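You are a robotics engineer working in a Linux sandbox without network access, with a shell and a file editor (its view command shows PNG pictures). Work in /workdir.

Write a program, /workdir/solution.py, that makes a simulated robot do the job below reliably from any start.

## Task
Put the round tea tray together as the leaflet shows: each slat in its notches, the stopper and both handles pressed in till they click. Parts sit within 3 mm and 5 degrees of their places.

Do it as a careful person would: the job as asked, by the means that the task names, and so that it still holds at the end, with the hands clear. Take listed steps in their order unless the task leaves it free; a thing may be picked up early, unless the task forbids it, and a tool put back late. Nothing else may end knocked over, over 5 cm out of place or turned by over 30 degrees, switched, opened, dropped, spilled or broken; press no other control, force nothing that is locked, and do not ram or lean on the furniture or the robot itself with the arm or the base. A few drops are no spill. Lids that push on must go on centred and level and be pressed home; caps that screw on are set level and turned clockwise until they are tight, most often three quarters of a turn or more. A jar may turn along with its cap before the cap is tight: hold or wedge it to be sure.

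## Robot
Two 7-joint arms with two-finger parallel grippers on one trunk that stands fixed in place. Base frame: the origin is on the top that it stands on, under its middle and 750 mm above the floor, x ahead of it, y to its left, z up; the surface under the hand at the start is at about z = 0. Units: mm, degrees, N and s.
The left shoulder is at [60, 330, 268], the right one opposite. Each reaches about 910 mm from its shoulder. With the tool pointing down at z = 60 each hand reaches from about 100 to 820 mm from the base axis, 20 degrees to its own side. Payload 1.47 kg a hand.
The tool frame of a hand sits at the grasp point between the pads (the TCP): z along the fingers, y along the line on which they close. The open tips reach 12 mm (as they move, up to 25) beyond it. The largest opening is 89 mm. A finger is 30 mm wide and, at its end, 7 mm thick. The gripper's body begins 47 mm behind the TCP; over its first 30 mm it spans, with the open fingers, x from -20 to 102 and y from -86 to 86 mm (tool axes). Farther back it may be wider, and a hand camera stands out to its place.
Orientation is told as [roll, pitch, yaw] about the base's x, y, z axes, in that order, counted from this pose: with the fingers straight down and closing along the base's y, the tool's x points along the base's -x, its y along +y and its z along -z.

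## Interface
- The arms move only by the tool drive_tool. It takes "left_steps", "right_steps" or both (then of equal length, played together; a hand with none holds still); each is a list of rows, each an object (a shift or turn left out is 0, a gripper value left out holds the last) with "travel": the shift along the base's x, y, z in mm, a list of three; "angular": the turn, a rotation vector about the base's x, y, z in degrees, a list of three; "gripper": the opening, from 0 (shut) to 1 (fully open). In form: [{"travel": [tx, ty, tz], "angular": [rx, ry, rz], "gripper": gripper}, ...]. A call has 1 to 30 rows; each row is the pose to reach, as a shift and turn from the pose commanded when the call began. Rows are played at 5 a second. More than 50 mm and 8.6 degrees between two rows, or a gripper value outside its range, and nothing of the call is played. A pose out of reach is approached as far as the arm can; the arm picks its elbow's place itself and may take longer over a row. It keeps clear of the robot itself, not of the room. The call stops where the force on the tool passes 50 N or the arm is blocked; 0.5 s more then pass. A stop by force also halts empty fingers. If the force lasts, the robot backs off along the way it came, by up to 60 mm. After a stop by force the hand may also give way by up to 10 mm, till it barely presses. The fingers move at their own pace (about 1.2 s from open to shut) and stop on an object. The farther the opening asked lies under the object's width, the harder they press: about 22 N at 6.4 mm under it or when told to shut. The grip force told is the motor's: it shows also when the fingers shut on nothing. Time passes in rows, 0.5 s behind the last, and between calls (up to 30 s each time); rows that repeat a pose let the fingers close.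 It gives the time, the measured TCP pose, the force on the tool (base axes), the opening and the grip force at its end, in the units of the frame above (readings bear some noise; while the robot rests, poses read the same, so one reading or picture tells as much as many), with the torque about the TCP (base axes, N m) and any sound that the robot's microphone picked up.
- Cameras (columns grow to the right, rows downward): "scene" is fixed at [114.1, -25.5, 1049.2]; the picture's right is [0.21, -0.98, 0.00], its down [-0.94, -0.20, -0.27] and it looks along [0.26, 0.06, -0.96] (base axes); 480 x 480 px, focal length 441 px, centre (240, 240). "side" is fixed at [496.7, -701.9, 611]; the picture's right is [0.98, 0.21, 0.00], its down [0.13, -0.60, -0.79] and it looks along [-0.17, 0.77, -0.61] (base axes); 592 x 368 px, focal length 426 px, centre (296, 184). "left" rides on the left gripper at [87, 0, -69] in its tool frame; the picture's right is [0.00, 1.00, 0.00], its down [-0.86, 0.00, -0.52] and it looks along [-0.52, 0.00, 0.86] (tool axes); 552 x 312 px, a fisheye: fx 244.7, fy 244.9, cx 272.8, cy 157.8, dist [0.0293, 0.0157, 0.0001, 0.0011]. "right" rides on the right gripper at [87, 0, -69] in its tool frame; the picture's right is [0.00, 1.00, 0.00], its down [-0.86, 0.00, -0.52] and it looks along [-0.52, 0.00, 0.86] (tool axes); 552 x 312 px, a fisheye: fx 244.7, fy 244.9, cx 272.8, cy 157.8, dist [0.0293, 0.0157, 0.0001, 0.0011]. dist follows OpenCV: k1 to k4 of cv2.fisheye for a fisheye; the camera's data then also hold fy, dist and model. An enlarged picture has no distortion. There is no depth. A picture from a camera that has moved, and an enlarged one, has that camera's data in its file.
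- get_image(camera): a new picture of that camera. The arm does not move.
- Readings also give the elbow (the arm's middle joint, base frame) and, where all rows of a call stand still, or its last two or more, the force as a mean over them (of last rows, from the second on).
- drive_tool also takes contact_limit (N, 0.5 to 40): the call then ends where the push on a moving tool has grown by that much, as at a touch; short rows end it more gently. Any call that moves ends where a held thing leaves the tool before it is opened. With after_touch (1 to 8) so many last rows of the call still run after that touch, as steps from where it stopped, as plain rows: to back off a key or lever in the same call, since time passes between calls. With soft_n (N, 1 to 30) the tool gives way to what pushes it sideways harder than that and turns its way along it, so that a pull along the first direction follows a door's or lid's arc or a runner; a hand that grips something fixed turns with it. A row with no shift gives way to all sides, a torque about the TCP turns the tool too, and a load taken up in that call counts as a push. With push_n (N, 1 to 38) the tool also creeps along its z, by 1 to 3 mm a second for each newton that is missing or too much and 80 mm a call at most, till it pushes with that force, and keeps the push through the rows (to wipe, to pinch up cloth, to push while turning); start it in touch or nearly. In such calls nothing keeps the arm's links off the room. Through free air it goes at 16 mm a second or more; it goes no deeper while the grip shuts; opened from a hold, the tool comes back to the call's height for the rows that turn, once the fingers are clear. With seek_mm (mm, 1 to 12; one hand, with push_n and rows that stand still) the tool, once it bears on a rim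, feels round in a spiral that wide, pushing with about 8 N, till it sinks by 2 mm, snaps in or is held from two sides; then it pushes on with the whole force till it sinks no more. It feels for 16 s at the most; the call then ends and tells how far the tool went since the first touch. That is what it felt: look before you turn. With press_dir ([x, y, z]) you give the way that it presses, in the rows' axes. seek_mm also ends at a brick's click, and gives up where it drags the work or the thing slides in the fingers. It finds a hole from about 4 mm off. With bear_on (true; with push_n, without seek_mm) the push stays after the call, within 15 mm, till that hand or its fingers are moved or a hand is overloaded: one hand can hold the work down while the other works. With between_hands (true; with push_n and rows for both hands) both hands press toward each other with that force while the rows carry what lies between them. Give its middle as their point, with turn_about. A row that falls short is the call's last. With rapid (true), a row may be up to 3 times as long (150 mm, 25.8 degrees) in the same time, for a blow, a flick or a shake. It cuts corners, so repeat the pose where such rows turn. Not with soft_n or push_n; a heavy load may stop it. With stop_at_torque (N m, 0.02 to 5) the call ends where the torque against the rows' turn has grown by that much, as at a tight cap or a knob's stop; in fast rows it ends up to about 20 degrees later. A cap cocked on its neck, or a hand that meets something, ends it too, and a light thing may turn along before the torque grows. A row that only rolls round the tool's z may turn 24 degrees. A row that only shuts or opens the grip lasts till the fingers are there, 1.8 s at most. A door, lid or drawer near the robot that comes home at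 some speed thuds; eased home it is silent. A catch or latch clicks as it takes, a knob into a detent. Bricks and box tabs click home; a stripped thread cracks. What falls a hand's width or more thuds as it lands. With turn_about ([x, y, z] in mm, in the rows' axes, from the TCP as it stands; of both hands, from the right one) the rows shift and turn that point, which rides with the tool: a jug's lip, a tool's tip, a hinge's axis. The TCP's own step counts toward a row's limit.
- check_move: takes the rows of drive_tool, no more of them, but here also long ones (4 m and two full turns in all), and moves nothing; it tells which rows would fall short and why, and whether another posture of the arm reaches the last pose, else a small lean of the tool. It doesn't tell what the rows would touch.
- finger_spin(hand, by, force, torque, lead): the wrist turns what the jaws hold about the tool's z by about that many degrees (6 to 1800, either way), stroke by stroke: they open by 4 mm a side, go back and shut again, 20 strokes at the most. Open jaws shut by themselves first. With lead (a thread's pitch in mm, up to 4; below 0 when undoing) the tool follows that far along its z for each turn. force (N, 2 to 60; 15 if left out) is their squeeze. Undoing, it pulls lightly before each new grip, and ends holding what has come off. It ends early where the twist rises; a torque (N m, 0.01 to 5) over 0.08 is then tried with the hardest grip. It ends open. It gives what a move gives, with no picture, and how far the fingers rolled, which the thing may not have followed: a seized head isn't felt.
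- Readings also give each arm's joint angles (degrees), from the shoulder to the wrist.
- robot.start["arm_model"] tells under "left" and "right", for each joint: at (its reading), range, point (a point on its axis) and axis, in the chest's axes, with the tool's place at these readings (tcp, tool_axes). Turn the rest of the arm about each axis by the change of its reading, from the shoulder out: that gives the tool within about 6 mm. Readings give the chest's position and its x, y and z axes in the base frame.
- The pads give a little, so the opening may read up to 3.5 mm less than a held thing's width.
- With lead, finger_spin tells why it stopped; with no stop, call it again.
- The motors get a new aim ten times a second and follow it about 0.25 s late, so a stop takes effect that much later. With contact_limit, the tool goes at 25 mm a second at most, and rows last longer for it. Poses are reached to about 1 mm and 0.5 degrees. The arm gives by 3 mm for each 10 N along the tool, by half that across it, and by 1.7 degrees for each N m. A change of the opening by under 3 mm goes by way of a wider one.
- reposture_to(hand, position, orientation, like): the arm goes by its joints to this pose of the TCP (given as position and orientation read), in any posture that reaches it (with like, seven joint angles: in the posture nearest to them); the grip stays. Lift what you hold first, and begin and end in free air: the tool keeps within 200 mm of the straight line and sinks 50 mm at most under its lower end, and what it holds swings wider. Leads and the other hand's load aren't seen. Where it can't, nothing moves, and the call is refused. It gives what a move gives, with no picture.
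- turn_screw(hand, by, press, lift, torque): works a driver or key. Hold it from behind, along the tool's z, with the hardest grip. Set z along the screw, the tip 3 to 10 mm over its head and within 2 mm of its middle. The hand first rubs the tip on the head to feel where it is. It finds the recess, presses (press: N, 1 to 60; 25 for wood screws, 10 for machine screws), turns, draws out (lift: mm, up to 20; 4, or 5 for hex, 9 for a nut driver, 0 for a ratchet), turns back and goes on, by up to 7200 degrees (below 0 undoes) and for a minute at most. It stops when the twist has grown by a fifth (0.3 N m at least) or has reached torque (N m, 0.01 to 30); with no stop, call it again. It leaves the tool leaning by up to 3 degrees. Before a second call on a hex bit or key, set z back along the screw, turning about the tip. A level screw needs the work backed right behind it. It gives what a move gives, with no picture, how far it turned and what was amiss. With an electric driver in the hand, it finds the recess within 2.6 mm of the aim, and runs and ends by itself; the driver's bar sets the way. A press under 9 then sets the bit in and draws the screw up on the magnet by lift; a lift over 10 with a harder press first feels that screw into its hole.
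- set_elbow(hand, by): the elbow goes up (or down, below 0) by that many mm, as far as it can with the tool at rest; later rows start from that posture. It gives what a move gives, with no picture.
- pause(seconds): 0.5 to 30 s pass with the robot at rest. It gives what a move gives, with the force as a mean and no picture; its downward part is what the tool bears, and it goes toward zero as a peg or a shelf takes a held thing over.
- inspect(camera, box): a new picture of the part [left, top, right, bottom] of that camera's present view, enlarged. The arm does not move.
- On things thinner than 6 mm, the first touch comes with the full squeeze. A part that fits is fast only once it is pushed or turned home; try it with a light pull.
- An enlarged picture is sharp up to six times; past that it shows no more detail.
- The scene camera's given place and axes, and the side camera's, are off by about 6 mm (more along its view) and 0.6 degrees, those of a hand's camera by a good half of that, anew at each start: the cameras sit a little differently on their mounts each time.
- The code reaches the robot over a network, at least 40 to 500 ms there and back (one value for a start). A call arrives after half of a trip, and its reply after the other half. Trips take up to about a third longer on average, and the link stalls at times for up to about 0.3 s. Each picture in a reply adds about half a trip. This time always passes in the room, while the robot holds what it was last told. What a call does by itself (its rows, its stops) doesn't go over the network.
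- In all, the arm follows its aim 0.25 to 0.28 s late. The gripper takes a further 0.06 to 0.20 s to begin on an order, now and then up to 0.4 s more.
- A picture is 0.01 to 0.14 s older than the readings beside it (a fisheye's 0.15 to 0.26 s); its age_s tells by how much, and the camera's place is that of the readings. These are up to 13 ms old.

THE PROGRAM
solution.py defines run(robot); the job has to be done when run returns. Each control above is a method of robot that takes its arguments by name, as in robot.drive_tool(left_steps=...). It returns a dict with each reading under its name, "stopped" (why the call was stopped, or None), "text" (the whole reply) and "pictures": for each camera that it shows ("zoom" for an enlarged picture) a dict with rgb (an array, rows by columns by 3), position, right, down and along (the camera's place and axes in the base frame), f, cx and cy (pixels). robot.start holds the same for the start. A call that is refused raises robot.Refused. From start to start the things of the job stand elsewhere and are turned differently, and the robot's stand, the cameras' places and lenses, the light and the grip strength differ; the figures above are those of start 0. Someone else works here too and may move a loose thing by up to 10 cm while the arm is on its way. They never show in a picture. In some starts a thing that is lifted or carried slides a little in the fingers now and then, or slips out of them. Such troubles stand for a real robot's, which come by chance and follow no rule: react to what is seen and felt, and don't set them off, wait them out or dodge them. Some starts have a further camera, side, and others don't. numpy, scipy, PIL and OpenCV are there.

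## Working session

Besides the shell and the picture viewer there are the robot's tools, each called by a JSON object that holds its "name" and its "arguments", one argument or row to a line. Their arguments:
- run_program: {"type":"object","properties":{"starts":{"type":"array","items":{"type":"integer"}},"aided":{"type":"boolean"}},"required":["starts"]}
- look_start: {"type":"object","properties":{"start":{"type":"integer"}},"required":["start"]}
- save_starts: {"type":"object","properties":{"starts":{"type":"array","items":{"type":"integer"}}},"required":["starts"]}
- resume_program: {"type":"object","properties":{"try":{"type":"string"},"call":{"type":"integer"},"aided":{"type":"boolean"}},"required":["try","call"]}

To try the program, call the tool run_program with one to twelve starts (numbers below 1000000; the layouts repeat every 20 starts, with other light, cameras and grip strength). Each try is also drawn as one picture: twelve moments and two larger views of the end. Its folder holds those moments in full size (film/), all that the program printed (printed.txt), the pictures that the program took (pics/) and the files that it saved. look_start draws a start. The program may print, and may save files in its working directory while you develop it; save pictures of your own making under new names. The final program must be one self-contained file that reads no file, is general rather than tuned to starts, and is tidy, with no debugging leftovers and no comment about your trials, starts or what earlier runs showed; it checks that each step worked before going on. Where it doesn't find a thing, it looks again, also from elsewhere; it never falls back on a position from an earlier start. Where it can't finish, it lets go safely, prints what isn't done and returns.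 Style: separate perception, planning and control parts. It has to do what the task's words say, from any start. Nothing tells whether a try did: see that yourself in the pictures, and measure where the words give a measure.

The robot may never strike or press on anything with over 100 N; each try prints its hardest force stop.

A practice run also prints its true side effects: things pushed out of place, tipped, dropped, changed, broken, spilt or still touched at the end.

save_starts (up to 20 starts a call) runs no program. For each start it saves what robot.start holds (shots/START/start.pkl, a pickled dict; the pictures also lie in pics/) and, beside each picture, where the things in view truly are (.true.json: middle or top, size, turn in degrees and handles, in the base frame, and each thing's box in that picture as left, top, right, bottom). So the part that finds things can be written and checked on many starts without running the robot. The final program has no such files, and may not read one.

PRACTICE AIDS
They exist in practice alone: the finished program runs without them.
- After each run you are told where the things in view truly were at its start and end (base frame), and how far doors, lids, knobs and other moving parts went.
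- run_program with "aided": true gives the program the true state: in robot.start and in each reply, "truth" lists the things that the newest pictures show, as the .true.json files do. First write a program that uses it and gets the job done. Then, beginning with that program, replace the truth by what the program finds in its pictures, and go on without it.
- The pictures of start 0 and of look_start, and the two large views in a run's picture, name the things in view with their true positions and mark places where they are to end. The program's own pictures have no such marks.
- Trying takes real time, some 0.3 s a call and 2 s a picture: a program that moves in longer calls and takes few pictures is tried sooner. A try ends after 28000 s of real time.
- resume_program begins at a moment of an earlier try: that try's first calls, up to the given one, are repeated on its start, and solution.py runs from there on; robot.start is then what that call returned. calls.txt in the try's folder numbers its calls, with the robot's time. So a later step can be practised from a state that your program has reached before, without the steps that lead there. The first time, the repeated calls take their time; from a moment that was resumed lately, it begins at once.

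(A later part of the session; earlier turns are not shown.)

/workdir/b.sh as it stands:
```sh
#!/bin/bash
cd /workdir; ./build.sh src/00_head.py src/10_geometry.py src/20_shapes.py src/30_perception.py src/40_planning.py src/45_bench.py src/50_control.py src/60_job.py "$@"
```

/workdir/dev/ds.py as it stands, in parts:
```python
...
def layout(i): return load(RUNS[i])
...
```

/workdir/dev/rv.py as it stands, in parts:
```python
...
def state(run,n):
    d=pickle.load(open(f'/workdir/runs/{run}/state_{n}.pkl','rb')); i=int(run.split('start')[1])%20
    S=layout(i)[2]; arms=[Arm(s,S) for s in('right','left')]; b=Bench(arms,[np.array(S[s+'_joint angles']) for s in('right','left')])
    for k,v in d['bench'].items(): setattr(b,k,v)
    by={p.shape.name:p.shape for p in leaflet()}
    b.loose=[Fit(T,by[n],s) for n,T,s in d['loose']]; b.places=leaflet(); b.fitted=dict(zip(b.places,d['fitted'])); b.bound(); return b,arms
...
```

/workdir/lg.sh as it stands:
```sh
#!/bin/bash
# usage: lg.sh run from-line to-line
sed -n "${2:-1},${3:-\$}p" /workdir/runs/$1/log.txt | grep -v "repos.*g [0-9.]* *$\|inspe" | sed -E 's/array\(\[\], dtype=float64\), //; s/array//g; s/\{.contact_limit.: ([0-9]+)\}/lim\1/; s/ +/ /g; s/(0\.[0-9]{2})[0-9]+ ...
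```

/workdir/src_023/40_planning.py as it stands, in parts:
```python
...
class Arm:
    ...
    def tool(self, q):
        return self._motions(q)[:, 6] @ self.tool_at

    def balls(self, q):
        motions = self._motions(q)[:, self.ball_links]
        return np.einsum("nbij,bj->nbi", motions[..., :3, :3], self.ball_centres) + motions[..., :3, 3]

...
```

```bash
cd /workdir; ./lg.sh 026_start508 554 730 | cut -c1-170 | grep -v "m_tub\|== find_tub\|== exam"
```

```text
== review
 REFUSED reposture_to reposture_to was refused: it found no way there; nothing moved right [256. -62. 160.] [26. -52. 50. 175. 88. 22. -57.] [0.1, -44.7, -0.2, 135.6, 0.0
 m_fitted [341, 343, 345] longest dark slat [299.7 -0.3 35.2] yaw 89.6 pitch 0.2 roll -0.0 s 0.79 l 487
 m_fitted [341, 343, 345] long pale slat [322.4 1.4 36.] yaw 89.5 pitch -0.0 roll -0.0 s 0.66 l 551
 m_fitted [341, 343, 345] long pale slat [276.4 -0. 36.] yaw 89.6 pitch 0.2 roll -0.0 s 0.72 l 442
 m_fitted [341, 343, 345] short dark slat [345.5 -0.9 35.6] yaw 89.8 pitch 0.5 roll -0.0 s 0.65 l 507
 m_fitted [341, 343, 345] short dark slat [253.9 1. 35.2] yaw 89.9 pitch 0.2 roll -0.0 s 0.76 l 369
 m_fitted [341, 343, 345] short pale slat [368.6 0.8 36.6] yaw 90.1 pitch 0.6 roll -0.0 s 0.62 l 418
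 m_fitted [341, 343, 345] short pale slat [230.6 0.2 35.8] yaw 89.6 pitch 1.0 roll -0.0 s 0.65 l 245
== true_up
== slide short dark slat[345.5 -0.9 37.6]
 #346 r (2, 0.0) -> [367.4, -6.8, 166.1] F [0.0, 0.3, -0.3] o 0.4 
 #348 r (3, [0., 0., -10.]) lim3 -> [344.9, -0.2, 78.7] F [0.3, -0.2, 0.9] o 0.4 
 #349 r (14, [0., 0., -15.]) lim3 -> [345.7, -0.9, 66.3] F [-1.4, -0.7, -0.1] o 0.4 row 14 : TOUCH 
 #350 r (12, [2., 1.2, 0.]) {'push_n': 4} -> [347.2, 0.5, 66.2] F [-1.1, -0.3, 2.2] o 0.4 
 #351 r (5, [0., 0., 50.]) -> [347.3, -0.0, 115.3] F [-0.7, 0.1, 0.6] o 0.4 
== review
 m_fitted [353, 355, 358] longest dark slat [300.1 -0.2 35.7] yaw 89.5 pitch 0.3 roll -0.0 s 0.72 l 509
 m_fitted [353, 355, 358] long pale slat [322.7 1.5 35.8] yaw 89.5 pitch 0.2 roll -0.0 s 0.72 l 513
 m_fitted [353, 355, 358] long pale slat [276.8 -0.1 35.9] yaw 89.5 pitch 0.3 roll -0.0 s 0.73 l 428
 m_fitted [353, 355, 358] short dark slat [346.7 -0. 35.5] yaw 89.9 pitch 0.5 roll -0.0 s 0.67 l 496
 m_fitted [353, 355, 358] short dark slat [254.3 1. 35.5] yaw 89.9 pitch -0.1 roll -0.0 s 0.77 l 312
 m_fitted [353, 355, 358] short pale slat [368.9 1. 36.5] yaw 90.0 pitch 0.9 roll -0.0 s 0.60 l 417
 m_fitted [353, 355, 358] short pale slat [230.8 0.2 35.8] yaw 89.6 pitch -0.3 roll -0.1 s 0.67 l 342
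== true_up
== slide long pale slat[322.7 1.5 37.8]
 #359 l (2, 0.0) -> [310.4, 330.3, 338.1] F [0.4, 1.1, -0.4] o 0.0 
 #363 l (3, [0., -0., -10.]) lim3 -> [323.7, 0.4, 78.7] F [-0.1, 0.9, 0.2] o 0.0 
 #364 l (14, [0., 0., -15.]) lim3 -> [323.1, 1.5, 66.2] F [0.2, -0.3, 0.5] o 0.0 row 13 : TOUCH 
 #365 l (12, [1.7, -1.3, 0.]) {'push_n': 4} -> [324.2, -0.0, 66.3] F [-0.5, 0.9, 3.5] o 0.0 
 #366 l (5, [0., 0., 50.]) -> [323.7, -0.1, 116.5] F [0.3, -0.3, 0.5] o 0.0 
== review
 m_fitted [369, 371, 374] longest dark slat [300.3 0. 35.8] yaw 89.3 pitch 0.2 roll -0.1 s 0.69 l 508
 m_fitted [369, 371, 374] long pale slat [323.6 0.6 35.8] yaw 89.5 pitch 0.2 roll -0.1 s 0.70 l 527
 m_fitted [369, 371, 374] long pale slat [276.9 0.2 35.8] yaw 89.3 pitch 0.3 roll -0.1 s 0.72 l 405
 m_fitted [369, 371, 374] short dark slat [346.9 0. 35.5] yaw 89.7 pitch 0.4 roll -0.1 s 0.68 l 496
 m_fitted [369, 371, 374] short dark slat [254.5 1.5 35.6] yaw 89.8 pitch -0.3 roll -0.1 s 0.76 l 318
 m_fitted [369, 371, 374] short pale slat [369.1 1.1 36.3] yaw 89.7 pitch 0.7 roll -0.1 s 0.62 l 416
 m_fitted [369, 371, 374] short pale slat [231. 0.5 35.7] yaw 89.5 pitch -0.3 roll -0.1 s 0.66 l 339
== true_up
== fill handle[0. 106.1 55.3]
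== find_part
 m_part [378, 380] handle [501. -306.1 22.4] yaw 172.7 pitch 0.5 roll -0.4 s 0.84 l 188
== pick handle[501. -306.1 22.4] handle[0. 106.1 55.3]
 #381 r (2, 0.19) -> [501.3, -305.8, 117.2] F [-1.4, 0.2, -0.1] o 16.7 
 #383 check r (3, [-0.3, 0.4, -45.]) -> [509.2, -307.4, 92.1] F [-0.8, 0.3, -0.8] o 16.7 {'every row is in reach': ''}
== grasp right T [509.1 -307.3 46.9] yaw -7.3 pitch -0.5 roll -179.6 grip (8, 0.0, [-8., 0., 24.6]) handle[501. -306.1 22.4]
 fit in grasp [384] handle [500.1 -306. 22.] yaw 172.5 pitch 0.5 roll 0.0 s 0.90 l 185 from [501. -306.1 22.4] yaw 172.7 pitch 0.5 roll -0.4
 fit in grasp [378, 380, 384] handle [500.8 -306.1 22.3] yaw 172.6 pitch 0.5 roll -0.2 s 0.85 l 188 from [501. -306.1 22.4] yaw 172.7 pitch 0.5 roll -0.4
 #385 r (5, [-0.4, 0.3, -31.1]) lim5 -> [509.5, -307.7, 60.7] F [-0.3, -0.3, 1.2] o 16.7 
 #386 r (11, [-0.1, 0.1, -14.]) lim3 -> [509.2, -307.8, 46.7] F [-0.2, -0.9, 0.8] o 16.7 
 #387 r (2, 0.0) -> [509.1, -307.8, 46.5] F [-0.1, 0.4, 0.3] o 8.6 
 #388 r (9, [0., 0., 63.3]) lim8 -> [510.2, -308.0, 110.7] F [0.1, 0.3, 0.0] o 7.9 
== line_up right handle[0. 106.1 55.3]
 m_held [392] handle [312. 106.3 83.] yaw -179.1 pitch -3.7 roll 0.5 s 0.71 l 92
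 check_held [] handle [304.1 106.6 85.2] yaw 179.8 pitch -0.0 roll 0.2 s 0.28 l 38
 m_held [392, 394] handle [309. 106.7 78.5] yaw 179.6 pitch -6.5 roll 0.5 s 0.40 l 128
 held [-1. 0. 31.] yaw -179.6 pitch 6.5 roll -179.7 8
== insert right handle[0. 106.1 55.3] [305.1 106.3 86.2] yaw 0.8 pitch -6.5 roll -179.6
 #395 r (2, [-4.5, -0.4, -0.2]) -> [305.3, 106.4, 109.1] F [-0.6, 0.4, -0.7] o 7.9 
 #396 r (3, [0., 0., -11.4]) lim4 -> [305.6, 106.1, 101.5] F [-0.3, 0.6, 0.5] o 7.9 row 3 : TOUCH 
 SETBACK insert Setback it met something above its place
== recover
 #397 r (3, [0., 0., 11.7]) lim8 -> [305.3, 106.1, 112.5] F [0.3, 0.0, 0.2] o 7.9 
== line_up right handle[0. 106.1 55.3]
 m_held [400] handle [298.2 106.1 80.2] yaw -179.2 pitch 3.1 roll -0.3 s 0.88 l 110
 check_held [] handle [301.6 106.2 85.] yaw -179.6 pitch -0.2 roll -0.2 s 0.58 l 115
 #403 repos l -> [473.9, 176.7, 373.7] F [-0.1, 0.3, 0.2] o 0.0 stopped : the arm was blocked (forearm on something outside) {'the left forearm leant on something, up to 
 TEXT the left forearm leant on something, up to 103 N | hardest press of base, trunk or arm so far: 98 N | stops so far: 1 | stopped (left hand): the arm was blocked (fo
 m_held [400, 402] handle [300.3 106.1 81.3] yaw -179.3 pitch 5.6 roll 0.2 s 0.72 l 130
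 held [-1.5 0.1 34.8] yaw -179.8 pitch 0.7 roll -179.3 8
== insert right handle[0. 106.1 55.3] [303. 106. 90.3] yaw 0.6 pitch -0.6 roll -179.3
 #404 r (2, [-2.1, -0.2, -0.4]) -> [303.6, 105.9, 116.5] F [0.0, -0.7, 0.6] o 7.9 {'hardest press of base, trunk or arm so far': '98 N', 'stops so far': 1}
 #405 r (4, [0., 0., -13.5]) lim4 -> [302.8, 105.9, 102.8] F [-0.5, 0.6, -0.3] o 7.9 {'hardest press of base, trunk or arm so far': '98 N', 'stops so far': 1}
 #406 r (18, [0., 0., -16.]) lim6 -> [303.3, 105.7, 98.2] F [-0.3, -0.3, -0.6] o 7.9 row 8 : TOUCH {'hardest press of base, trunk or arm so far': '98 N', 'stops so far': 
 #407 r (6, [0., 0., -2.5]) -> [303.3, 105.7, 95.6] F [-0.1, -0.5, -0.5] o 7.9 {'hardest press of base, trunk or arm so far': '98 N', 'stops so far': 1}
 #408 r (11, [0., 0., -9.4]) lim6 -> [303.8, 106.3, 91.0] F [0.9, -0.4, -0.2] o 7.9 row 9 : TOUCH {'heard': 'snap', 'hardest press of base, trunk or arm so far': '98 N', 
 #409 r (2, 0.18) -> [303.4, 106.4, 90.8] F [-0.7, 0.1, 0.4] o 16.9 {'hardest press of base, trunk or arm so far': '98 N', 'stops so far': 1}
 #410 r (6, [0.3, -0.3, 25.]) lim6 -> [303.2, 106.3, 115.6] F [-0.5, 0.4, -0.7] o 16.9 {'hardest press of base, trunk or arm so far': '98 N', 'stops so far': 1}
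 #411 r (3, [0., 0., 35.]) -> [303.6, 106.9, 151.0] F [0.1, 0.6, -0.7] o 16.9 {'hardest press of base, trunk or arm so far': '98 N', 'stops so far': 1}
== confirm right handle[0. 106.1 55.3]
 #413 repos l -> [309.8, 330.2, 338.7] F [-0.1, -0.5, -0.4] o 0.0 {'hardest press of base, trunk or arm so far': '98 N', 'stops so far': 1}
 #414 repos r -> [389.4, -52.0, 210.3] F [-0.8, 0.4, -0.1] o 16.9 {'hardest press of base, trunk or arm so far': '98 N', 'stops so far': 1}
 #415 repos r -> [255.1, -62.2, 160.4] F [0.0, -0.1, -0.2] o 16.9 {'hardest press of base, trunk or arm so far': '98 N', 'stops so far': 1}
== fill handle[0. -106.1 55.3]
== find_part
 #417 repos r -> [242.2, -231.6, 100.3] F [0.4, -0.3, -0.5] o 16.9 {'hardest press of base, trunk or arm so far': '98 N', 'stops so far': 1}
 #419 repos r -> [244.5, -247.4, 100.6] F [-1.5, 0.6, 0.4] o 16.9 {'hardest press of base, trunk or arm so far': '98 N', 'stops so far': 1}
 m_part [418, 420] handle [222.3 -242.1 11.6] yaw 177.0 pitch -11.0 roll 80.9 s 0.68 l 243
== pick handle[222.3 -242.1 11.6] handle[0. -106.1 55.3]
 #421 r (2, 0.19) -> [244.5, -247.3, 100.6] F [0.6, -0.2, 0.3] o 16.9 {'hardest press of base, trunk or arm so far': '98 N', 'stops so far': 1}
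 #422 repos r -> [229.0, -237.5, 93.5] F [1.0, -0.1, 0.0] o 16.9 {'hardest press of base, trunk or arm so far': '98 N', 'stops so far': 1}
 #423 check r (4, [-10.3, 8.8, -54.1]) -> [229.0, -237.5, 93.5] F [1.0, -0.1, 0.0] o 16.9 {'every row is in reach': ''}
== grasp right T [218.4 -228.7 39.3] yaw 0.5 pitch -10.8 roll -170.9 grip (8, 4.21, [-0.8, 25.6, 17.5]) handle[222.3 -242.1 11.6]
 fit in grasp [424] handle [222.9 -241.7 11.6] yaw 177.2 pitch -11.3 roll 81.0 s 0.64 l 250 from [222.3 -242.1 11.6] yaw 177.0 pitch -11.0 roll 80.9
 fit in grasp [418, 420, 424] handle [222.3 -242. 10.7] yaw 176.9 pitch -11.0 roll 80.8 s 0.68 l 245 from [222.3 -242.1 11.6] yaw 177.0 pitch -11.0 roll 80.9
 #425 r (6, [-7.8, 6.7, -40.5]) lim5 -> [221.2, -231.5, 53.7] F [0.5, 0.2, -0.6] o 16.9 {'hardest press of base, trunk or arm so far': '98 N', 'stops so far': 1}
 #426 r (11, [-2.6, 2.2, -13.6]) lim3 -> [218.6, -228.9, 39.0] F [-0.4, 0.4, 1.2] o 16.9 {'hardest press of base, trunk or arm so far': '98 N', 'stops so far': 1}
 #427 r (2, 0.0) -> [218.6, -228.9, 39.0] F [-0.3, 0.7, -1.3] o 8.0 {'hardest press of base, trunk or arm so far': '98 N', 'stops so far': 1}
 #428 r (10, [0., 0., 64.]) lim8 -> [218.4, -228.3, 103.8] F [0.8, -0.4, -0.3] o 8.0 {'hardest press of base, trunk or arm so far': '98 N', 'stops so far': 1}
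== line_up right handle[0. -106.1 55.3]
== pass_over right handle[0. -106.1 55.3]
 SETBACK pass_over Misheld it cannot be fitted from this grip
 SETBACK line_up Misheld it cannot be fitted from this grip
== recover
== put_down right
 #429 repos r -> [177.9, -102.1, 95.0] F [0.4, 0.0, -0.6] o 8.0 {'hardest press of base, trunk or arm so far': '98 N', 'stops so far': 1}
 #430 r (9, [0., -0., -39.]) lim3 -> [177.2, -102.4, 55.8] F [-0.2, -0.2, 0.1] o 8.0 {'hardest press of base, trunk or arm so far': '98 N', 'stops so far': 1}
 #431 r (24, [0., 0., -33.]) lim3 -> [177.8, -102.8, 30.8] F [0.2, 0.3, -0.3] o 8.0 row 19 : TOUCH {'hardest press of base, trunk or arm so far': '98 N', 'stops so far': 
 #432 r (2, 0.19) -> [177.8, -102.8, 30.7] F [0.1, -0.2, -0.1] o 16.8 {'hardest press of base, trunk or arm so far': '98 N', 'stops so far': 1}
 #433 r (6, [9.4, 0., 23.2]) lim6 -> [188.7, -102.9, 54.1] F [-0.8, -1.3, -0.3] o 16.8 {'hardest press of base, trunk or arm so far': '98 N', 'stops so far': 1}
```

```bash
cd /workdir; grep -H "TEXT" runs/02*/log.txt runs/01[5-9]*/log.txt | cut -c1-330 | head -30; grep -n "#40[0-3] \|#39[3-4] \|#41[2-3] " runs/026_start508/log.txt | cut -c1-420; ls runs/026_start508; grep -n "^40[0-3]\b\|^ *40[0-3]" runs/026_start508/calls.txt | cut -c1-500
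```

```text
runs/021_start304/log.txt:      TEXT right joints allow a turn about the tool's z of: [120.0, -280.0] | the right tool went since the first touch: [-1.2, -1.1, -8.1] | heard: snap | stopped in row 3 (right hand): it sank and bears again, or is held from two sides; the commanded pose is now the measured one
runs/021_start304/log.txt:      TEXT right joints allow a turn about the tool's z of: [140.0, -220.0] | the right tool went since the first touch: [0.3, -0.2, -1.0] | heard: snap | stopped in row 3 (right hand): it sank and bears again, or is held from two sides; the commanded pose is now the measured one
runs/021_start309/log.txt:      TEXT the left forearm leant on something, up to 21 N | stops so far: 1 | stopped (left hand): the arm was blocked; the commanded pose is now the measured one
runs/021_start309/log.txt:      TEXT the left forearm leant on something, up to 17 N | stops so far: 2 | stopped (left hand): the arm was blocked (forearm on something outside); the commanded pose is now the measured one
runs/021_start309/log.txt:      TEXT the left forearm leant on something, up to 22 N | stops so far: 3 | stopped (left hand): the arm was blocked (forearm on something outside); the commanded pose is now the measured one
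runs/021_start309/log.txt:      TEXT the left forearm leant on something, up to 16 N | stops so far: 4 | stopped (left hand): the arm was blocked (forearm on something outside); the commanded pose is now the measured one
runs/021_start309/log.txt:      TEXT the left forearm leant on something, up to 28 N | stops so far: 5 | stopped (left hand): the arm was blocked (forearm on something outside); the commanded pose is now the measured one
runs/021_start309/log.txt:      TEXT the left forearm leant on something, up to 26 N | stops so far: 6 | stopped (left hand): the arm was blocked (forearm on something outside); the commanded pose is now the measured one
runs/021_start309/log.txt:      TEXT the left forearm leant on something, up to 23 N | stops so far: 7 | stopped (left hand): the arm was blocked; the commanded pose is now the measured one
runs/021_start309/log.txt:      TEXT the left forearm leant on something, up to 26 N | stops so far: 8 | stopped (left hand): the arm was blocked (forearm on something outside); the commanded pose is now the measured one
runs/021_start309/log.txt:      TEXT the left forearm leant on something, up to 20 N | stops so far: 9 | stopped (left hand): the arm was blocked; the commanded pose is now the measured one
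runs/021_start309/log.txt:      TEXT the left forearm leant on something, up to 19 N | stops so far: 10 | stopped (left hand): the arm was blocked (forearm on something outside); the commanded pose is now the measured one
runs/021_start309/log.txt:      TEXT the left forearm leant on something, up to 14 N | stops so far: 11 | stopped (left hand): the arm was blocked; the commanded pose is now the measured one
runs/021_start309/log.txt:      TEXT the left forearm leant on something, up to 14 N | stops so far: 12 | stopped (left hand): the arm was blocked; the commanded pose is now the measured one
runs/021_start309/log.txt:      TEXT the left forearm leant on something, up to 21 N | stops so far: 13 | stopped (left hand): the arm was blocked; the commanded pose is now the measured one
runs/021_start311/log.txt:      TEXT left joints allow a turn about the tool's z of: [130.0, -260.0] | stopped in row 2 (left hand): the held thing left the tool; the commanded pose is now the measured one
runs/021_start314/log.txt:      TEXT left joints allow a turn about the tool's z of: [120.0, -120.0] | stopped in row 3 (left hand): the held thing left the tool; the commanded pose is now the measured one
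runs/021_start314/log.txt:      TEXT left joints allow a turn about the tool's z of: [240.0, -100.0] | the left tool went since the first touch: [0.2, -0.8, -8.2] | heard: snap | stopped in row 3 (left hand): it sank and bears again, or is held from two sides; the commanded pose is now the measured one
runs/023_start402/log.txt:      TEXT left joints allow a turn about the tool's z of: [270.0, -120.0] | the left tool went since the first touch: [0.7, -0.1, -7.7] | heard: snap | stopped in row 3 (left hand): it sank and bears again, or is held from two sides; the commanded pose is now the measured one
runs/023_start402/log.txt:      TEXT left joints allow a turn about the tool's z of: [80.0, -270.0] | stopped in row 2 (left hand): the held thing left the tool; the commanded pose is now the measured one
runs/023_start408/log.txt:      TEXT left joints allow a turn about the tool's z of: [170.0, -280.0] | the left tool went since the first touch: [-0.6, 0.5, -8.4] | heard: snap | stopped in row 3 (left hand): it sank and bears again, or is held from two sides; the commanded pose is now the measured one
runs/023_start411/log.txt:      TEXT the left forearm leant on something, up to 119 N | hardest press of base, trunk or arm so far: 117 N | stops so far: 1 | stopped (left hand): the arm was blocked (forearm on something outside); the commanded pose is now the measured one
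runs/023_start414/log.txt:      TEXT left joints allow a turn about the tool's z of: [130.0, -130.0] | stopped in row 3 (left hand): the held thing left the tool; the commanded pose is now the measured one
runs/023_start414/log.txt:      TEXT left joints allow a turn about the tool's z of: [130.0, -130.0] | stopped in row 2 (left hand): the held thing left the tool; the commanded pose is now the measured one
runs/023_start414/log.txt:      TEXT left joints allow a turn about the tool's z of: [240.0, -110.0] | the left tool went since the first touch: [-0.3, 0.0, -7.6] | heard: snap | stopped in row 3 (left hand): it sank and bears again, or is held from two sides; the commanded pose is now the measured one
runs/023_start416/log.txt:      TEXT the left forearm leant on something, up to 117 N | hardest press of base, trunk or arm so far: 114 N | stops so far: 1 | stopped (left hand): the arm was blocked (forearm on something outside); the commanded pose is now the measured one
runs/023_start416/log.txt:      TEXT left joints allow a turn about the tool's z of: [190.0, -250.0] | the left tool went since the first touch: [0.9, -0.6, -7.2] | heard: snap | hardest press of base, trunk or arm so far: 114 N | stops so far: 1 | stopped in row 3 (left hand): it sank and bears again, or is held from two sides;
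runs/026_start502/log.txt:      TEXT left joints allow a turn about the tool's z of: [270.0, -120.0] | the left tool went since the first touch: [0.6, 0.4, -7.5] | heard: snap | stopped in row 3 (left hand): it sank and bears again, or is held from two sides; the commanded pose is now the measured one
runs/026_start503/log.txt:      TEXT stopped (left hand): the held thing left the tool; the commanded pose is now the measured one
runs/026_start504/log.txt:      TEXT the left forearm leant on something, up to 51 N | hardest press of base, trunk or arm so far: 43 N | stops so far: 1 | stopped (left hand): the arm was blocked (forearm on something outside); the commanded pose is now the measured one
658:  #393 t=618 repos l   -> [361.8, 199.8, 211.1] F [-0.8, 0.2, -0.3] o 0.0 g 22.7  
659:  #394 t=618 inspe l  {'box': [231, 90, 318, 183]}  
672:  #400 t=626 inspe r  {'box': [120, 0, 432, 312]}  
676:  #401 t=628 repos l   -> [361.8, 199.5, 210.2] F [-0.6, -0.2, 0.0] o 0.0 g 21.8  
677:  #402 t=628 inspe l  {'box': [231, 91, 318, 183]}  
678:  #403 t=632 repos l   -> [473.9, 176.7, 373.7] F [-0.1, 0.3, 0.2] o 0.0 g 22.4 stopped : the arm was blocked (forearm on something outside) {'the left forearm leant on something, up to 103 N': '', 'hardest press of base, trunk or arm so far': '98 N', 'stops so far': 1, 'stopped (left hand)': 'the arm was blocked (forearm on something outside); the commanded pose is now the measured one'}
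693:  #412 t=646 inspe r  {'box': [120, 0, 432, 312]}  
695:  #413 t=649 repos l   -> [309.8, 330.2, 338.7] F [-0.1, -0.5, -0.4] o 0.0 g 22.0  {'hardest press of base, trunk or arm so far': '98 N', 'stops so far': 1}
calls.txt
film
film.png
fits.pkl
log.txt
pics
printed.txt
solution.py
state_103.pkl
state_129.pkl
state_159.pkl
state_184.pkl
state_208.pkl
state_232.pkl
state_256.pkl
state_280.pkl
state_314.pkl
state_374.pkl
state_416.pkl
state_64.pkl
v
400:400 626.3 s inspect
401:401 628.5 s reposture_to
402:402 628.6 s inspect
403:403 632.2 s reposture_togrep: runs/01[5-9]*/log.txt: No such file or directory
```

```bash
cd /workdir; for r in 026_start504 023_start411 023_start416; do echo == $r; n=$(grep -n "TEXT the left forearm" runs/$r/log.txt | head -1 | cut -d: -f1); sed -n "$((n-9)),$((n+5))p" runs/$r/log.txt | cut -c1-230; done; ls runs/026_start508/film runs/026_start508/pics | head -40; cat runs/026_start508/printed.txt; ls runs; ls shots | head -30
```

```text
== 026_start504
== line_up right handle[  0.  106.1  55.3] [real 1149 cpu 34]
  #393 t=596 repos r   -> [214.3, -376.7, 240.6] F [0.1, 0.4, 0.7] o 8.4 g 27.8  
  #394 t=599 repos r   -> [319.6, 106.0, 240.3] F [-0.2, -0.2, -0.4] o 8.4 g 27.8  
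  #395 t=600 repos r   -> [319.7, 106.3, 114.0] F [-0.2, 0.6, -0.2] o 8.4 g 27.3  
  #396 t=600 inspe r  {'box': [120, 0, 432, 312]}  
== examine right  [real 1161 cpu 35]
 measure_held [396] handle [301.  106.5  86.4] yaw 178.0 pitch -4.3 roll -0.2 s 0.56 l 72 0.1s
 check_held [] handle [301.  106.5  86.8] yaw 178.5 pitch 0.1 roll 0.2 s 0.49 l 86 0.0s
  #397 t=604 repos l   -> [238.0, 197.6, 442.4] F [-0.3, 0.2, 0.3] o 16.7 g 0.0 stopped : the arm was blocked (forearm on something outside) {'the left forearm leant on something, up to 51 N': '', 'hardest press of base, trunk or 
      TEXT the left forearm leant on something, up to 51 N | hardest press of base, trunk or arm so far: 43 N | stops so far: 1 | stopped (left hand): the arm was blocked (forearm on something outside); the commanded pose is now t
  #398 t=606 repos l   -> [326.2, 215.0, 319.8] F [-0.4, -0.2, -0.3] o 16.7 g 0.1  {'hardest press of base, trunk or arm so far': '43 N', 'stops so far': 1}
  #399 t=608 repos l   -> [326.6, 214.9, 212.1] F [-0.3, 0.3, -0.7] o 16.7 g 0.1  {'hardest press of base, trunk or arm so far': '43 N', 'stops so far': 1}
  #400 t=608 inspe l  {'box': [229, 97, 318, 182]}  
  #401 t=610 repos l   -> [234.2, 254.8, 367.0] F [-0.7, -0.9, 0.1] o 16.7 g 0.1 stopped : the arm was blocked (forearm on something outside) {'the left forearm leant on something, up to 90 N': '', 'hardest press of base, trunk or
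      TEXT the left forearm leant on something, up to 90 N | hardest press of base, trunk or arm so far: 87 N | stops so far: 2 | stopped (left hand): the arm was blocked (forearm on something outside); the commanded pose is now t
== 023_start411
  #376 t=723 repos r   -> [309.7, 107.2, 239.8] F [-0.4, 0.4, -0.7] o 8.0 g 28.1  
  #377 t=724 repos r   -> [310.2, 106.1, 113.5] F [-0.8, 0.2, 0.3] o 8.0 g 27.4  
  #378 t=724 inspe r  {'box': [120, 0, 432, 312]}  
== examine right  [real 1322 cpu 102]
 measure_held [378] handle [304.3 105.8  88.6] yaw 0.6 pitch 0.9 roll -0.7 s 0.74 l 87 0.2s
 check_held [] handle [301.5 106.2  86. ] yaw -0.8 pitch -0.1 roll -0.2 s 0.69 l 95 0.0s
  #379 t=728 repos l   -> [326.6, 214.2, 211.7] F [0.7, 0.7, 0.3] o 17.3 g 0.1  
  #380 t=728 inspe l  {'box': [230, 97, 316, 179]}  
  #381 t=736 repos l   -> [420.3, 153.6, 388.7] F [-0.4, -0.1, -0.2] o 17.3 g 0.0 stopped : the arm was blocked (forearm on something outside) {'the left forearm leant on something, up to 119 N': '', 'hardest press of base, trunk 
      TEXT the left forearm leant on something, up to 119 N | hardest press of base, trunk or arm so far: 117 N | stops so far: 1 | stopped (left hand): the arm was blocked (forearm on something outside); the commanded pose is now
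 measure_held [378, 380] handle [301.9 106.2  86.3] yaw -0.6 pitch -0.0 roll -1.3 s 0.64 l 139 0.6s
   held [-0.9 -0.1 28.5] yaw 0.6 pitch -15.1 roll 178.9 8
 measure_tub [378]  [302.7   0.1   0.1] yaw 0.1 pitch 0.0 roll 0.0 s 0.93 l 171 0.0s
== insert right handle[  0.  106.1  55.3] [310.5 105.7  82.7] yaw 1.0 pitch -15.0 roll -178.7 [real 1353 cpu 109]
  #382 t=738 drive r (2, array([ 0.4, -0.8,  0.2]), '')  -> [310.0, 105.9, 113.3] F [-0.4, -0.2, -0.2] o 8.0 g 28.0  {'hardest press of base, trunk or arm so far': '117 N', 'stops so far': 1}
== 023_start416
  #359 t=686 repos r   -> [309.2, 106.7, 320.1] F [0.3, 0.1, 0.6] o 8.4 g 27.5  
  #360 t=688 repos r   -> [309.9, 106.2, 110.3] F [1.2, -0.5, 0.8] o 8.4 g 27.8  
  #361 t=688 inspe r  {'box': [120, 0, 432, 312]}  
== examine right  [real 1257 cpu 100]
 measure_held [361] handle [304.1 105.4  88.7] yaw -178.8 pitch -0.6 roll -0.5 s 0.55 l 79 0.2s
 check_held [] handle [302.  106.2  85.4] yaw 179.6 pitch 0.1 roll -0.1 s 0.51 l 81 0.0s
  #362 t=691 repos l   -> [362.5, 199.7, 211.2] F [0.7, 1.0, 0.7] o 16.5 g 0.1  
  #363 t=691 inspe l  {'box': [228, 91, 316, 184]}  
  #364 t=696 repos l   -> [431.1, 101.4, 358.8] F [0.3, 0.4, 1.1] o 17.2 g 0.1 stopped : the arm was blocked (forearm on something outside) {'the left forearm leant on something, up to 117 N': '', 'hardest press of base, trunk or 
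      TEXT the left forearm leant on something, up to 117 N | hardest press of base, trunk or arm so far: 114 N | stops so far: 1 | stopped (left hand): the arm was blocked (forearm on something outside); the commanded pose is now
 measure_held [361, 363] handle [303.  106.5  86.2] yaw 178.7 pitch 0.2 roll 0.5 s 0.66 l 93 0.5s
   held [-6.9 -0.2 24.1] yaw -178.9 pitch -0.1 roll -179.4 8
 measure_tub [361]  [301.9  -0.6   0.2] yaw 0.0 pitch 0.0 roll 0.0 s 0.84 l 156 0.0s
== insert right handle[  0.  106.1  55.3] [308.6 105.4  79.7] yaw 1.1 pitch 0.1 roll -179.4 [real 1274 cpu 103]
  #365 t=698 drive r (2, array([-0.4, -0.7,  0.1]), '')  -> [309.0, 105.5, 110.1] F [0.3, 0.2, -0.9] o 8.4 g 27.8  {'hardest press of base, trunk or arm so far': '114 N', 'stops so far': 1}
runs/026_start508/film:
00_0s.png
01_37s.png
02_62s.png
03_109s.png
04_141s.png
05_199s.png
06_251s.png
07_345s.png
08_431s.png
09_592s.png
10_693s.png
11_781s.png

runs/026_start508/pics:
000_left.json
000_left.png
000_right.json
000_right.png
000_scene.json
000_scene.png
000_side.json
000_side.png
007_zoom.json
007_zoom.png
010_zoom.json
010_zoom.png
012_zoom.json
012_zoom.png
014_zoom.json
014_zoom.png
016_zoom.json
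016_zoom.png
019_zoom.json
019_zoom.png
021_zoom.json
021_zoom.png
023_zoom.json
023_zoom.png
025_zoom.json
handle: it met something above its place
handle: it cannot be fitted from this grip
The tray is put together.
calls 488 real 1540 cpu 43
002_start0
003_start0
004_start0
005_start0
005_start20
005_start40
006_start0
006_start9
007_start1
007_start10
007_start11
007_start2
007_start3
007_start4
007_start5
007_start6
007_start7
007_start8
008_start12
008_start13
008_start14
008_start15
008_start16
008_start17
008_start18
008_start19
009_start10
009_start3
010_start10
011_start103
011_start105
011_start110
011_start112
012_start110
013_start10
014_start200
014_start201
014_start202
014_start203
014_start205
014_start206
014_start207
014_start210
014_start212
014_start214
014_start215
014_start217
015_start206
016_start214
017_start214
018_start214
019_start212
020_start217
021_start301
021_start302
021_start304
021_start306
021_start308
021_start309
021_start310
021_start311
021_start312
021_start313
021_start314
021_start317
022_start0
023_start402
023_start406
023_start408
023_start409
023_start411
023_start412
023_start414
023_start415
023_start416
023_start417
023_start418
023_start419
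024_start412
025_start412
026_start500
026_start501
026_start502
026_start503
026_start504
026_start505
026_start507
026_start508
026_start512
026_start514
026_start517
026_start519
0
1
10
11
12
13
14
15
16
17
18
19
2
3
4
5
6
7
8
9
```

View /workdir/runs/026_start508/film.png

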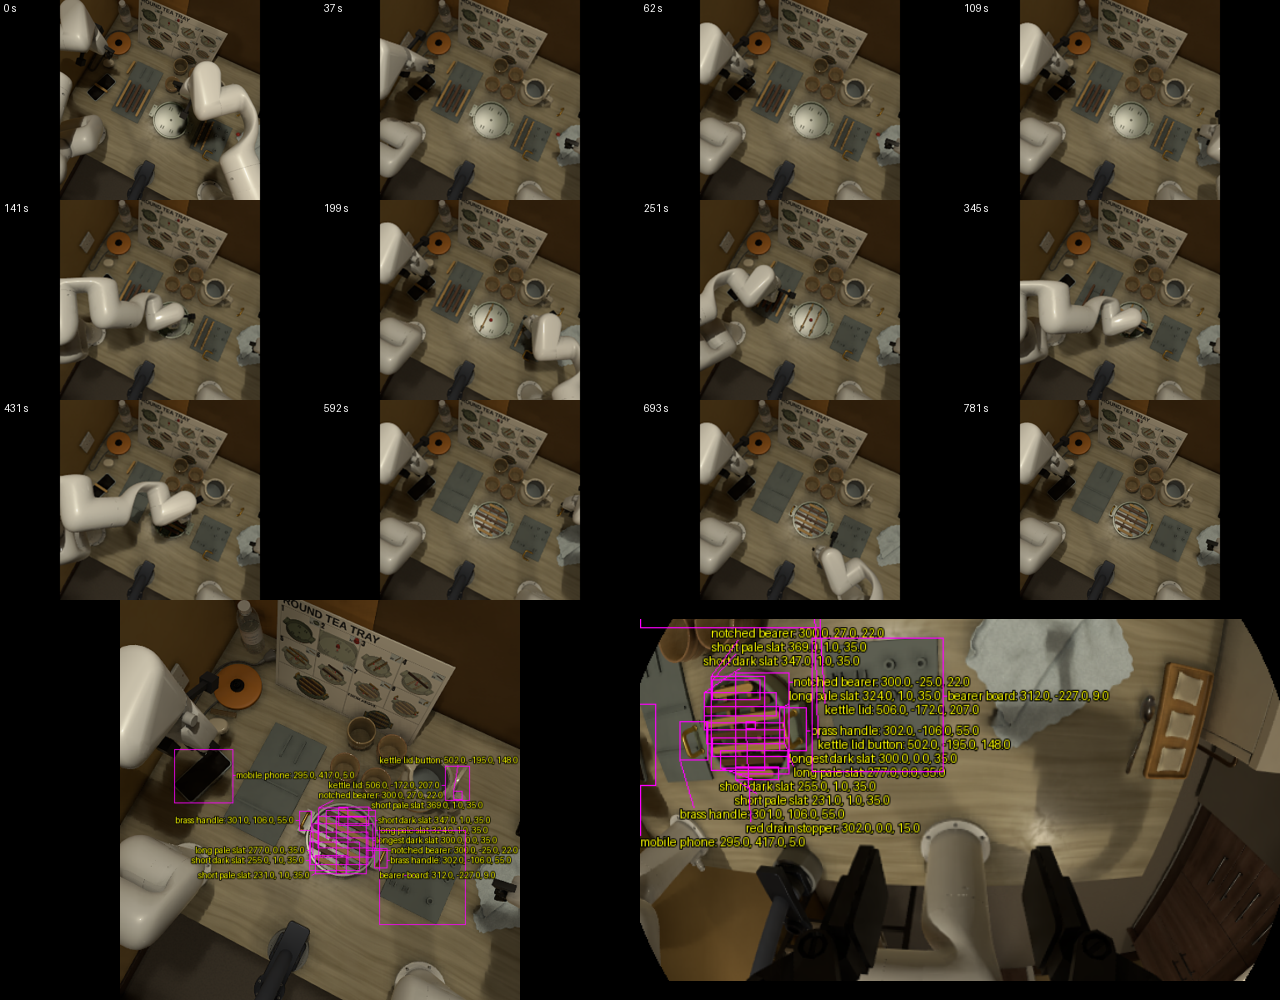

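```bash
cd /workdir; cat > /tmp/x.py <<'EOF'

def run(robot):
    import pickle
    S = robot.start
    print({k: v for k, v in S.items() if k not in ("pictures", "arm_model", "text")})
    for cam in ("scene", "side", "left", "right"):
        try:
            r = robot.get_image(camera=cam)
        except Exception as e:
            print(cam, e)
EOF
./b.sh && cat /tmp/x.py >> solution.py
```

```text
2309 solution.py
```

{"name": "resume_program", "arguments": {
  "try": "026_start508",
  "call": 403
}}

```text
start 508: the program ran to its end; ended at 632 s after 4 calls; force stops 0; side effects: tray handle1 is still touched; picture: runs/027_start508/film.png
truly, at the start (base frame, mm): longest dark slat middle [317.0, 230.0, 20.0], turned 0.0 degrees; long pale slat middle [317.0, 172.0, 20.0], turned 0.0 degrees; long pale slat middle [317.0, 288.0, 20.0], turned 0.0 degrees; short dark slat middle [317.0, 201.0, 20.0], turned 0.0 degrees; short dark slat middle [317.0, 259.0, 20.0], turned 0.0 degrees; short pale slat middle [466.0, 326.0, 7.0], turned 176.0 degrees; short pale slat middle [290.0, 412.0, 17.0], turned 83.0 degrees; notched bearer middle [311.0, -165.0, 20.0], turned 0.0 degrees; notched bearer middle [312.0, -201.0, 20.0], turned 0.0 degrees; brass handle middle [223.0, -242.0, 11.0], turned 36.0 degrees; brass handle middle [501.0, -306.0, 22.0], turned -98.0 degrees; red drain stopper middle [389.0, -341.0, 11.0], turned 6.0 degrees; kettle lid middle [506.0, -172.0, 207.0], turned to 80.0 degrees (shut 0.0, open 80.0); kettle lid button middle [502.0, -195.0, 148.0], slid to -0.0 (shut 0.0, open 3.0); earbud case lid middle [432.0, 446.0, 20.0], turned to -0.0 degrees (shut 0.0, open 100.0); stoneware cup middle [468.0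, -13.0, 35.0], turned 111.0 degrees
truly, at the end (base frame, mm): longest dark slat middle [300.0, 1.0, 35.0], turned -91.0 degrees; long pale slat middle [278.0, 1.0, 35.0], turned -91.0 degrees; long pale slat middle [324.0, -1.0, 35.0], turned -91.0 degrees; short dark slat middle [255.0, 1.0, 35.0], turned -91.0 degrees; short dark slat middle [347.0, 1.0, 35.0], turned -90.0 degrees; short pale slat middle [370.0, 1.0, 35.0], turned 89.0 degrees; short pale slat middle [232.0, 1.0, 35.0], turned -91.0 degrees; notched bearer middle [300.0, -25.0, 22.0], turned 0.0 degrees; notched bearer middle [301.0, 26.0, 22.0], turned 0.0 degrees; brass handle middle [223.0, -242.0, 11.0], turned 37.0 degrees; brass handle middle [297.0, 107.0, 81.0], turned -89.0 degrees; red drain stopper middle [302.0, 0.0, 15.0], turned 106.0 degrees; stoneware tub middle [302.0, 0.0, 21.0], turned -90.0 degrees; slat board middle [362.0, 230.0, 7.0], turned -90.0 degrees; stoneware cup middle [469.0, 75.0, 35.0], turned 44.0 degrees; stoneware cup middle [468.0, -13.0, 35.0], turned 111.0 degrees
truly, parts that move: kettle lid turns from 0 (shut) to 80 (open) degrees: 80 at the start, 80 to 80 on the way, 80 at the end; kettle lid button slides from 0 (shut) to 3 (open) mm: -0 at the start, -0 to -0 on the way, -0 at the end; earbud case lid turns from 0 (shut) to 100 (open) degrees: -0 at the start, -0 to -0 on the way, -0 at the end; kettle switch turns from 0 (shut) to 14 (open) degrees: 0 at the start, 0 to 0 on the way, 0 at the end
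{'stopped': 'stopped (left hand): the arm was blocked (forearm on something outside); the commanded pose is now the measured one', 'clock': 630.9, 'left_position': [474.0, 141.6, 366.2], 'left_orientation': [56.4, 40.1, -149.7], 'left_wrist_force': [0.4, 0.9, 0.4], 'left_wrist_torque': [0.02, 0.03, -0.01], 'left_opening': 0.0, 'left_gripper_force': 22.2, 'left_joint angles': [47.8, -36.6, -13.0, 152.3, 67.3, -4.3, -29.2], 'left_elbow': [-22.4, 438.6, 531.6], 'right_position': [304.8, 107.0, 116.5], 'right_orientation': [-0.1, -6.6, -179.2], 'right_wrist_force': [0.1, -0.1, -0.2], 'right_wrist_torque': [0.01, -0.01, 0.0], 'right_opening': 8.1, 'right_gripper_force': 27.9, 'right_joint angles': [55.7, 16.0, 3.1, 115.4, 6.0, 52.1, 54.1], 'right_elbow': [132.2, -220.9, 536.2], 'the left forearm leant on something, up to 120 N': '', 'chest position': [0.0, 0.1, 268.1], 'chest axes': [[1.0, 0.0, 0.0], [0.0, 1.0, 0.0], [0.0, 0.0, 1.0]], 'hardest press of base, trunk or arm so far': '76 N', 'stops so far': 1, 'stopped (left hand)': 'the arm was blocked (forearm on something outside); the commanded pose is now the measured one'}
```

```bash
cd /workdir/dev; ls ../runs/027_start508/pics; cat > /tmp/q.py <<'EOF'
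from rv import *
np.set_printoptions(precision=0,suppress=True,linewidth=200)
b,arms=state('026_start508',374); a=arms[1]
S=layout(8)[2]; print(S['arm_model']['left']['range'])
q=np.array([47.8, -36.6, -13.0, 152.3, 67.3, -4.3, -29.2])
print(a.tool(q)[0]); 
for l,c,r in zip(a.ball_links,a.balls(q)[0],a.radii): print(l,c,r)
print(b.fixed.fence)
EOF
PYTHONPATH=. python /tmp/q.py; python - <<'EOF'
import cv2,glob,numpy as np
fs=sorted(glob.glob('/workdir/runs/027_start508/pics/*.png')); print(fs)
ims=[cv2.imread(f) for f in fs[-4:]]
ims=[cv2.resize(np.clip(255*(i/255.)**0.6,0,255).astype(np.uint8),None,fx=640/i.shape[1],fy=640/i.shape[1]) for i in ims]
H=max(i.shape[0] for i in ims); ims=[np.pad(i,((0,H-i.shape[0]),(0,0),(0,0))) for i in ims]
cv2.imwrite('/tmp/a.png',np.vstack([np.hstack(ims[:2]),np.hstack(ims[2:])]))
EOF
```

```text
452_scene.json
452_scene.png
453_side.json
453_side.png
454_left.json
454_left.png
455_right.json
455_right.png
['/workdir/runs/027_start508/pics/452_scene.png', '/workdir/runs/027_start508/pics/453_side.png', '/workdir/runs/027_start508/pics/454_left.png', '/workdir/runs/027_start508/pics/455_right.png']Traceback (most recent call last):
  File "/tmp/q.py", line 1, in <module>
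    from rv import *
  File "/workdir/dev/rv.py", line 1, in <module>
    from env import *
  File "/workdir/dev/env.py", line 2, in <module>
    from ds import *
  File "/workdir/dev/ds.py", line 1, in <module>
    import pickle,glob,cv2,numpy as np
ModuleNotFoundError: No module named 'cv2'
```

View /tmp/a.png

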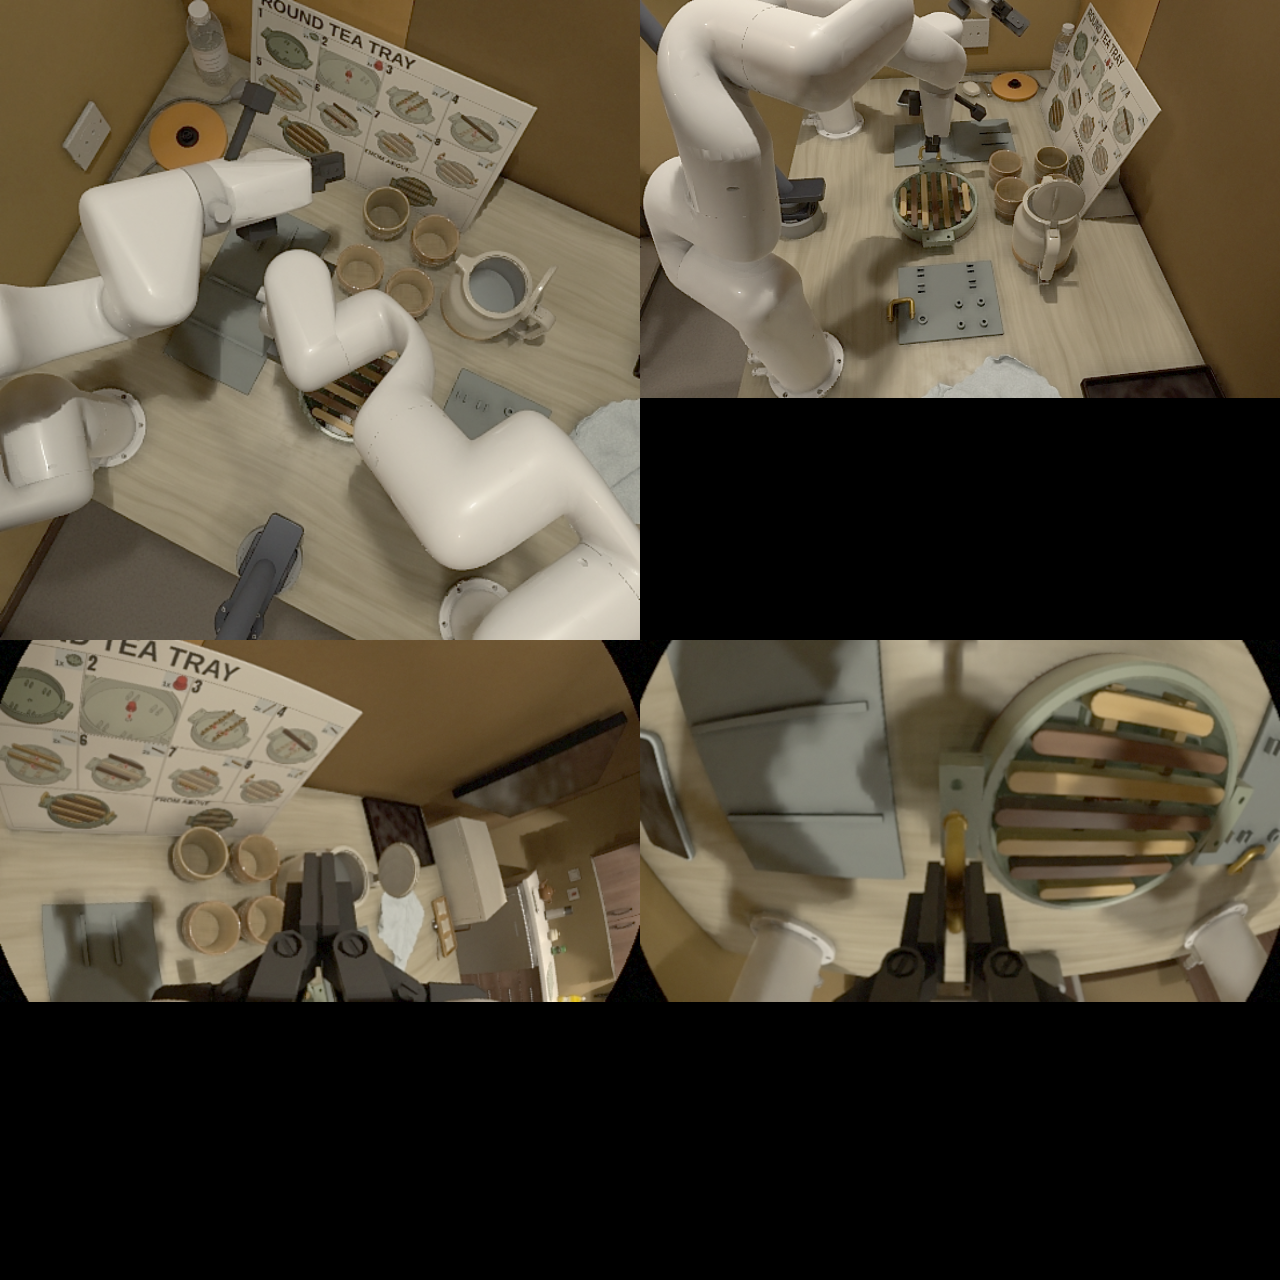

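```bash
cd /workdir/dev; cp /tmp/q.py q_tmp.py; python q_tmp.py
```

```text
[[-175.0, 175.0], [-116.0, 118.0], [-175.0, 175.0], [-3.0, 181.0], [-175.0, 175.0], [-95.0, 178.0], [-175.0, 175.0]]
[[  1.  -0.   1. 474.]
 [  0.  -1.  -1. 142.]
 [  1.   1.  -0. 366.]
 [  0.   0.   0.   1.]]
0 [ 60. 330. 268.] 66.0
0 [ 60. 330. 218.] 66.0
0 [ 60. 330. 168.] 66.0
0 [ 60. 330. 118.] 66.0
0 [ 60. 330.  68.] 66.0
0 [ 60. 330.  18.] 66.0
1 [ 60. 330. 268.] 56.0
1 [ 43. 348. 302.] 56.0
1 [ 27. 367. 335.] 56.0
1 [ 10. 385. 369.] 56.0
1 [ -7. 404. 403.] 56.0
1 [-24. 422. 436.] 56.0
1 [-40. 441. 470.] 56.0
1 [-57. 459. 503.] 56.0
1 [  8. 283. 268.] 52.0
1 [  1. 306. 298.] 52.0
1 [ -6. 329. 327.] 52.0
1 [-14. 352. 356.] 52.0
1 [-21. 375. 386.] 52.0
2 [-30. 425. 536.] 52.0
2 [ -5. 458. 530.] 52.0
2 [ 20. 491. 525.] 52.0
3 [ 20. 491. 525.] 52.0
3 [ 51. 470. 535.] 52.0
3 [ 83. 449. 545.] 52.0
3 [115. 428. 554.] 52.0
3 [115. 428. 554.] 52.0
3 [ 93. 400. 559.] 52.0
3 [ 71. 372. 564.] 52.0
4 [ 71. 372. 564.] 50.0
4 [100. 347. 545.] 50.0
4 [129. 322. 527.] 50.0
4 [158. 296. 508.] 50.0
4 [186. 271. 489.] 50.0
4 [215. 246. 470.] 50.0
4 [244. 221. 452.] 50.0
4 [176. 295. 452.] 42.0
4 [204. 274. 422.] 42.0
4 [233. 253. 393.] 42.0
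5 [244. 221. 452.] 48.0
5 [284. 222. 444.] 48.0
5 [325. 222. 437.] 48.0
5 [365. 222. 430.] 48.0
5 [332. 247. 449.] 45.0
5 [309. 264. 463.] 45.0
5 [285. 282. 476.] 45.0
6 [321. 255. 455.] 45.0
6 [365. 222. 430.] 55.0
6 [409. 190. 404.] 58.0
6 [472. 220. 458.] 28.0
6 [459. 152. 375.] 35.0
(-700, np.float64(528.3173996874244))
```

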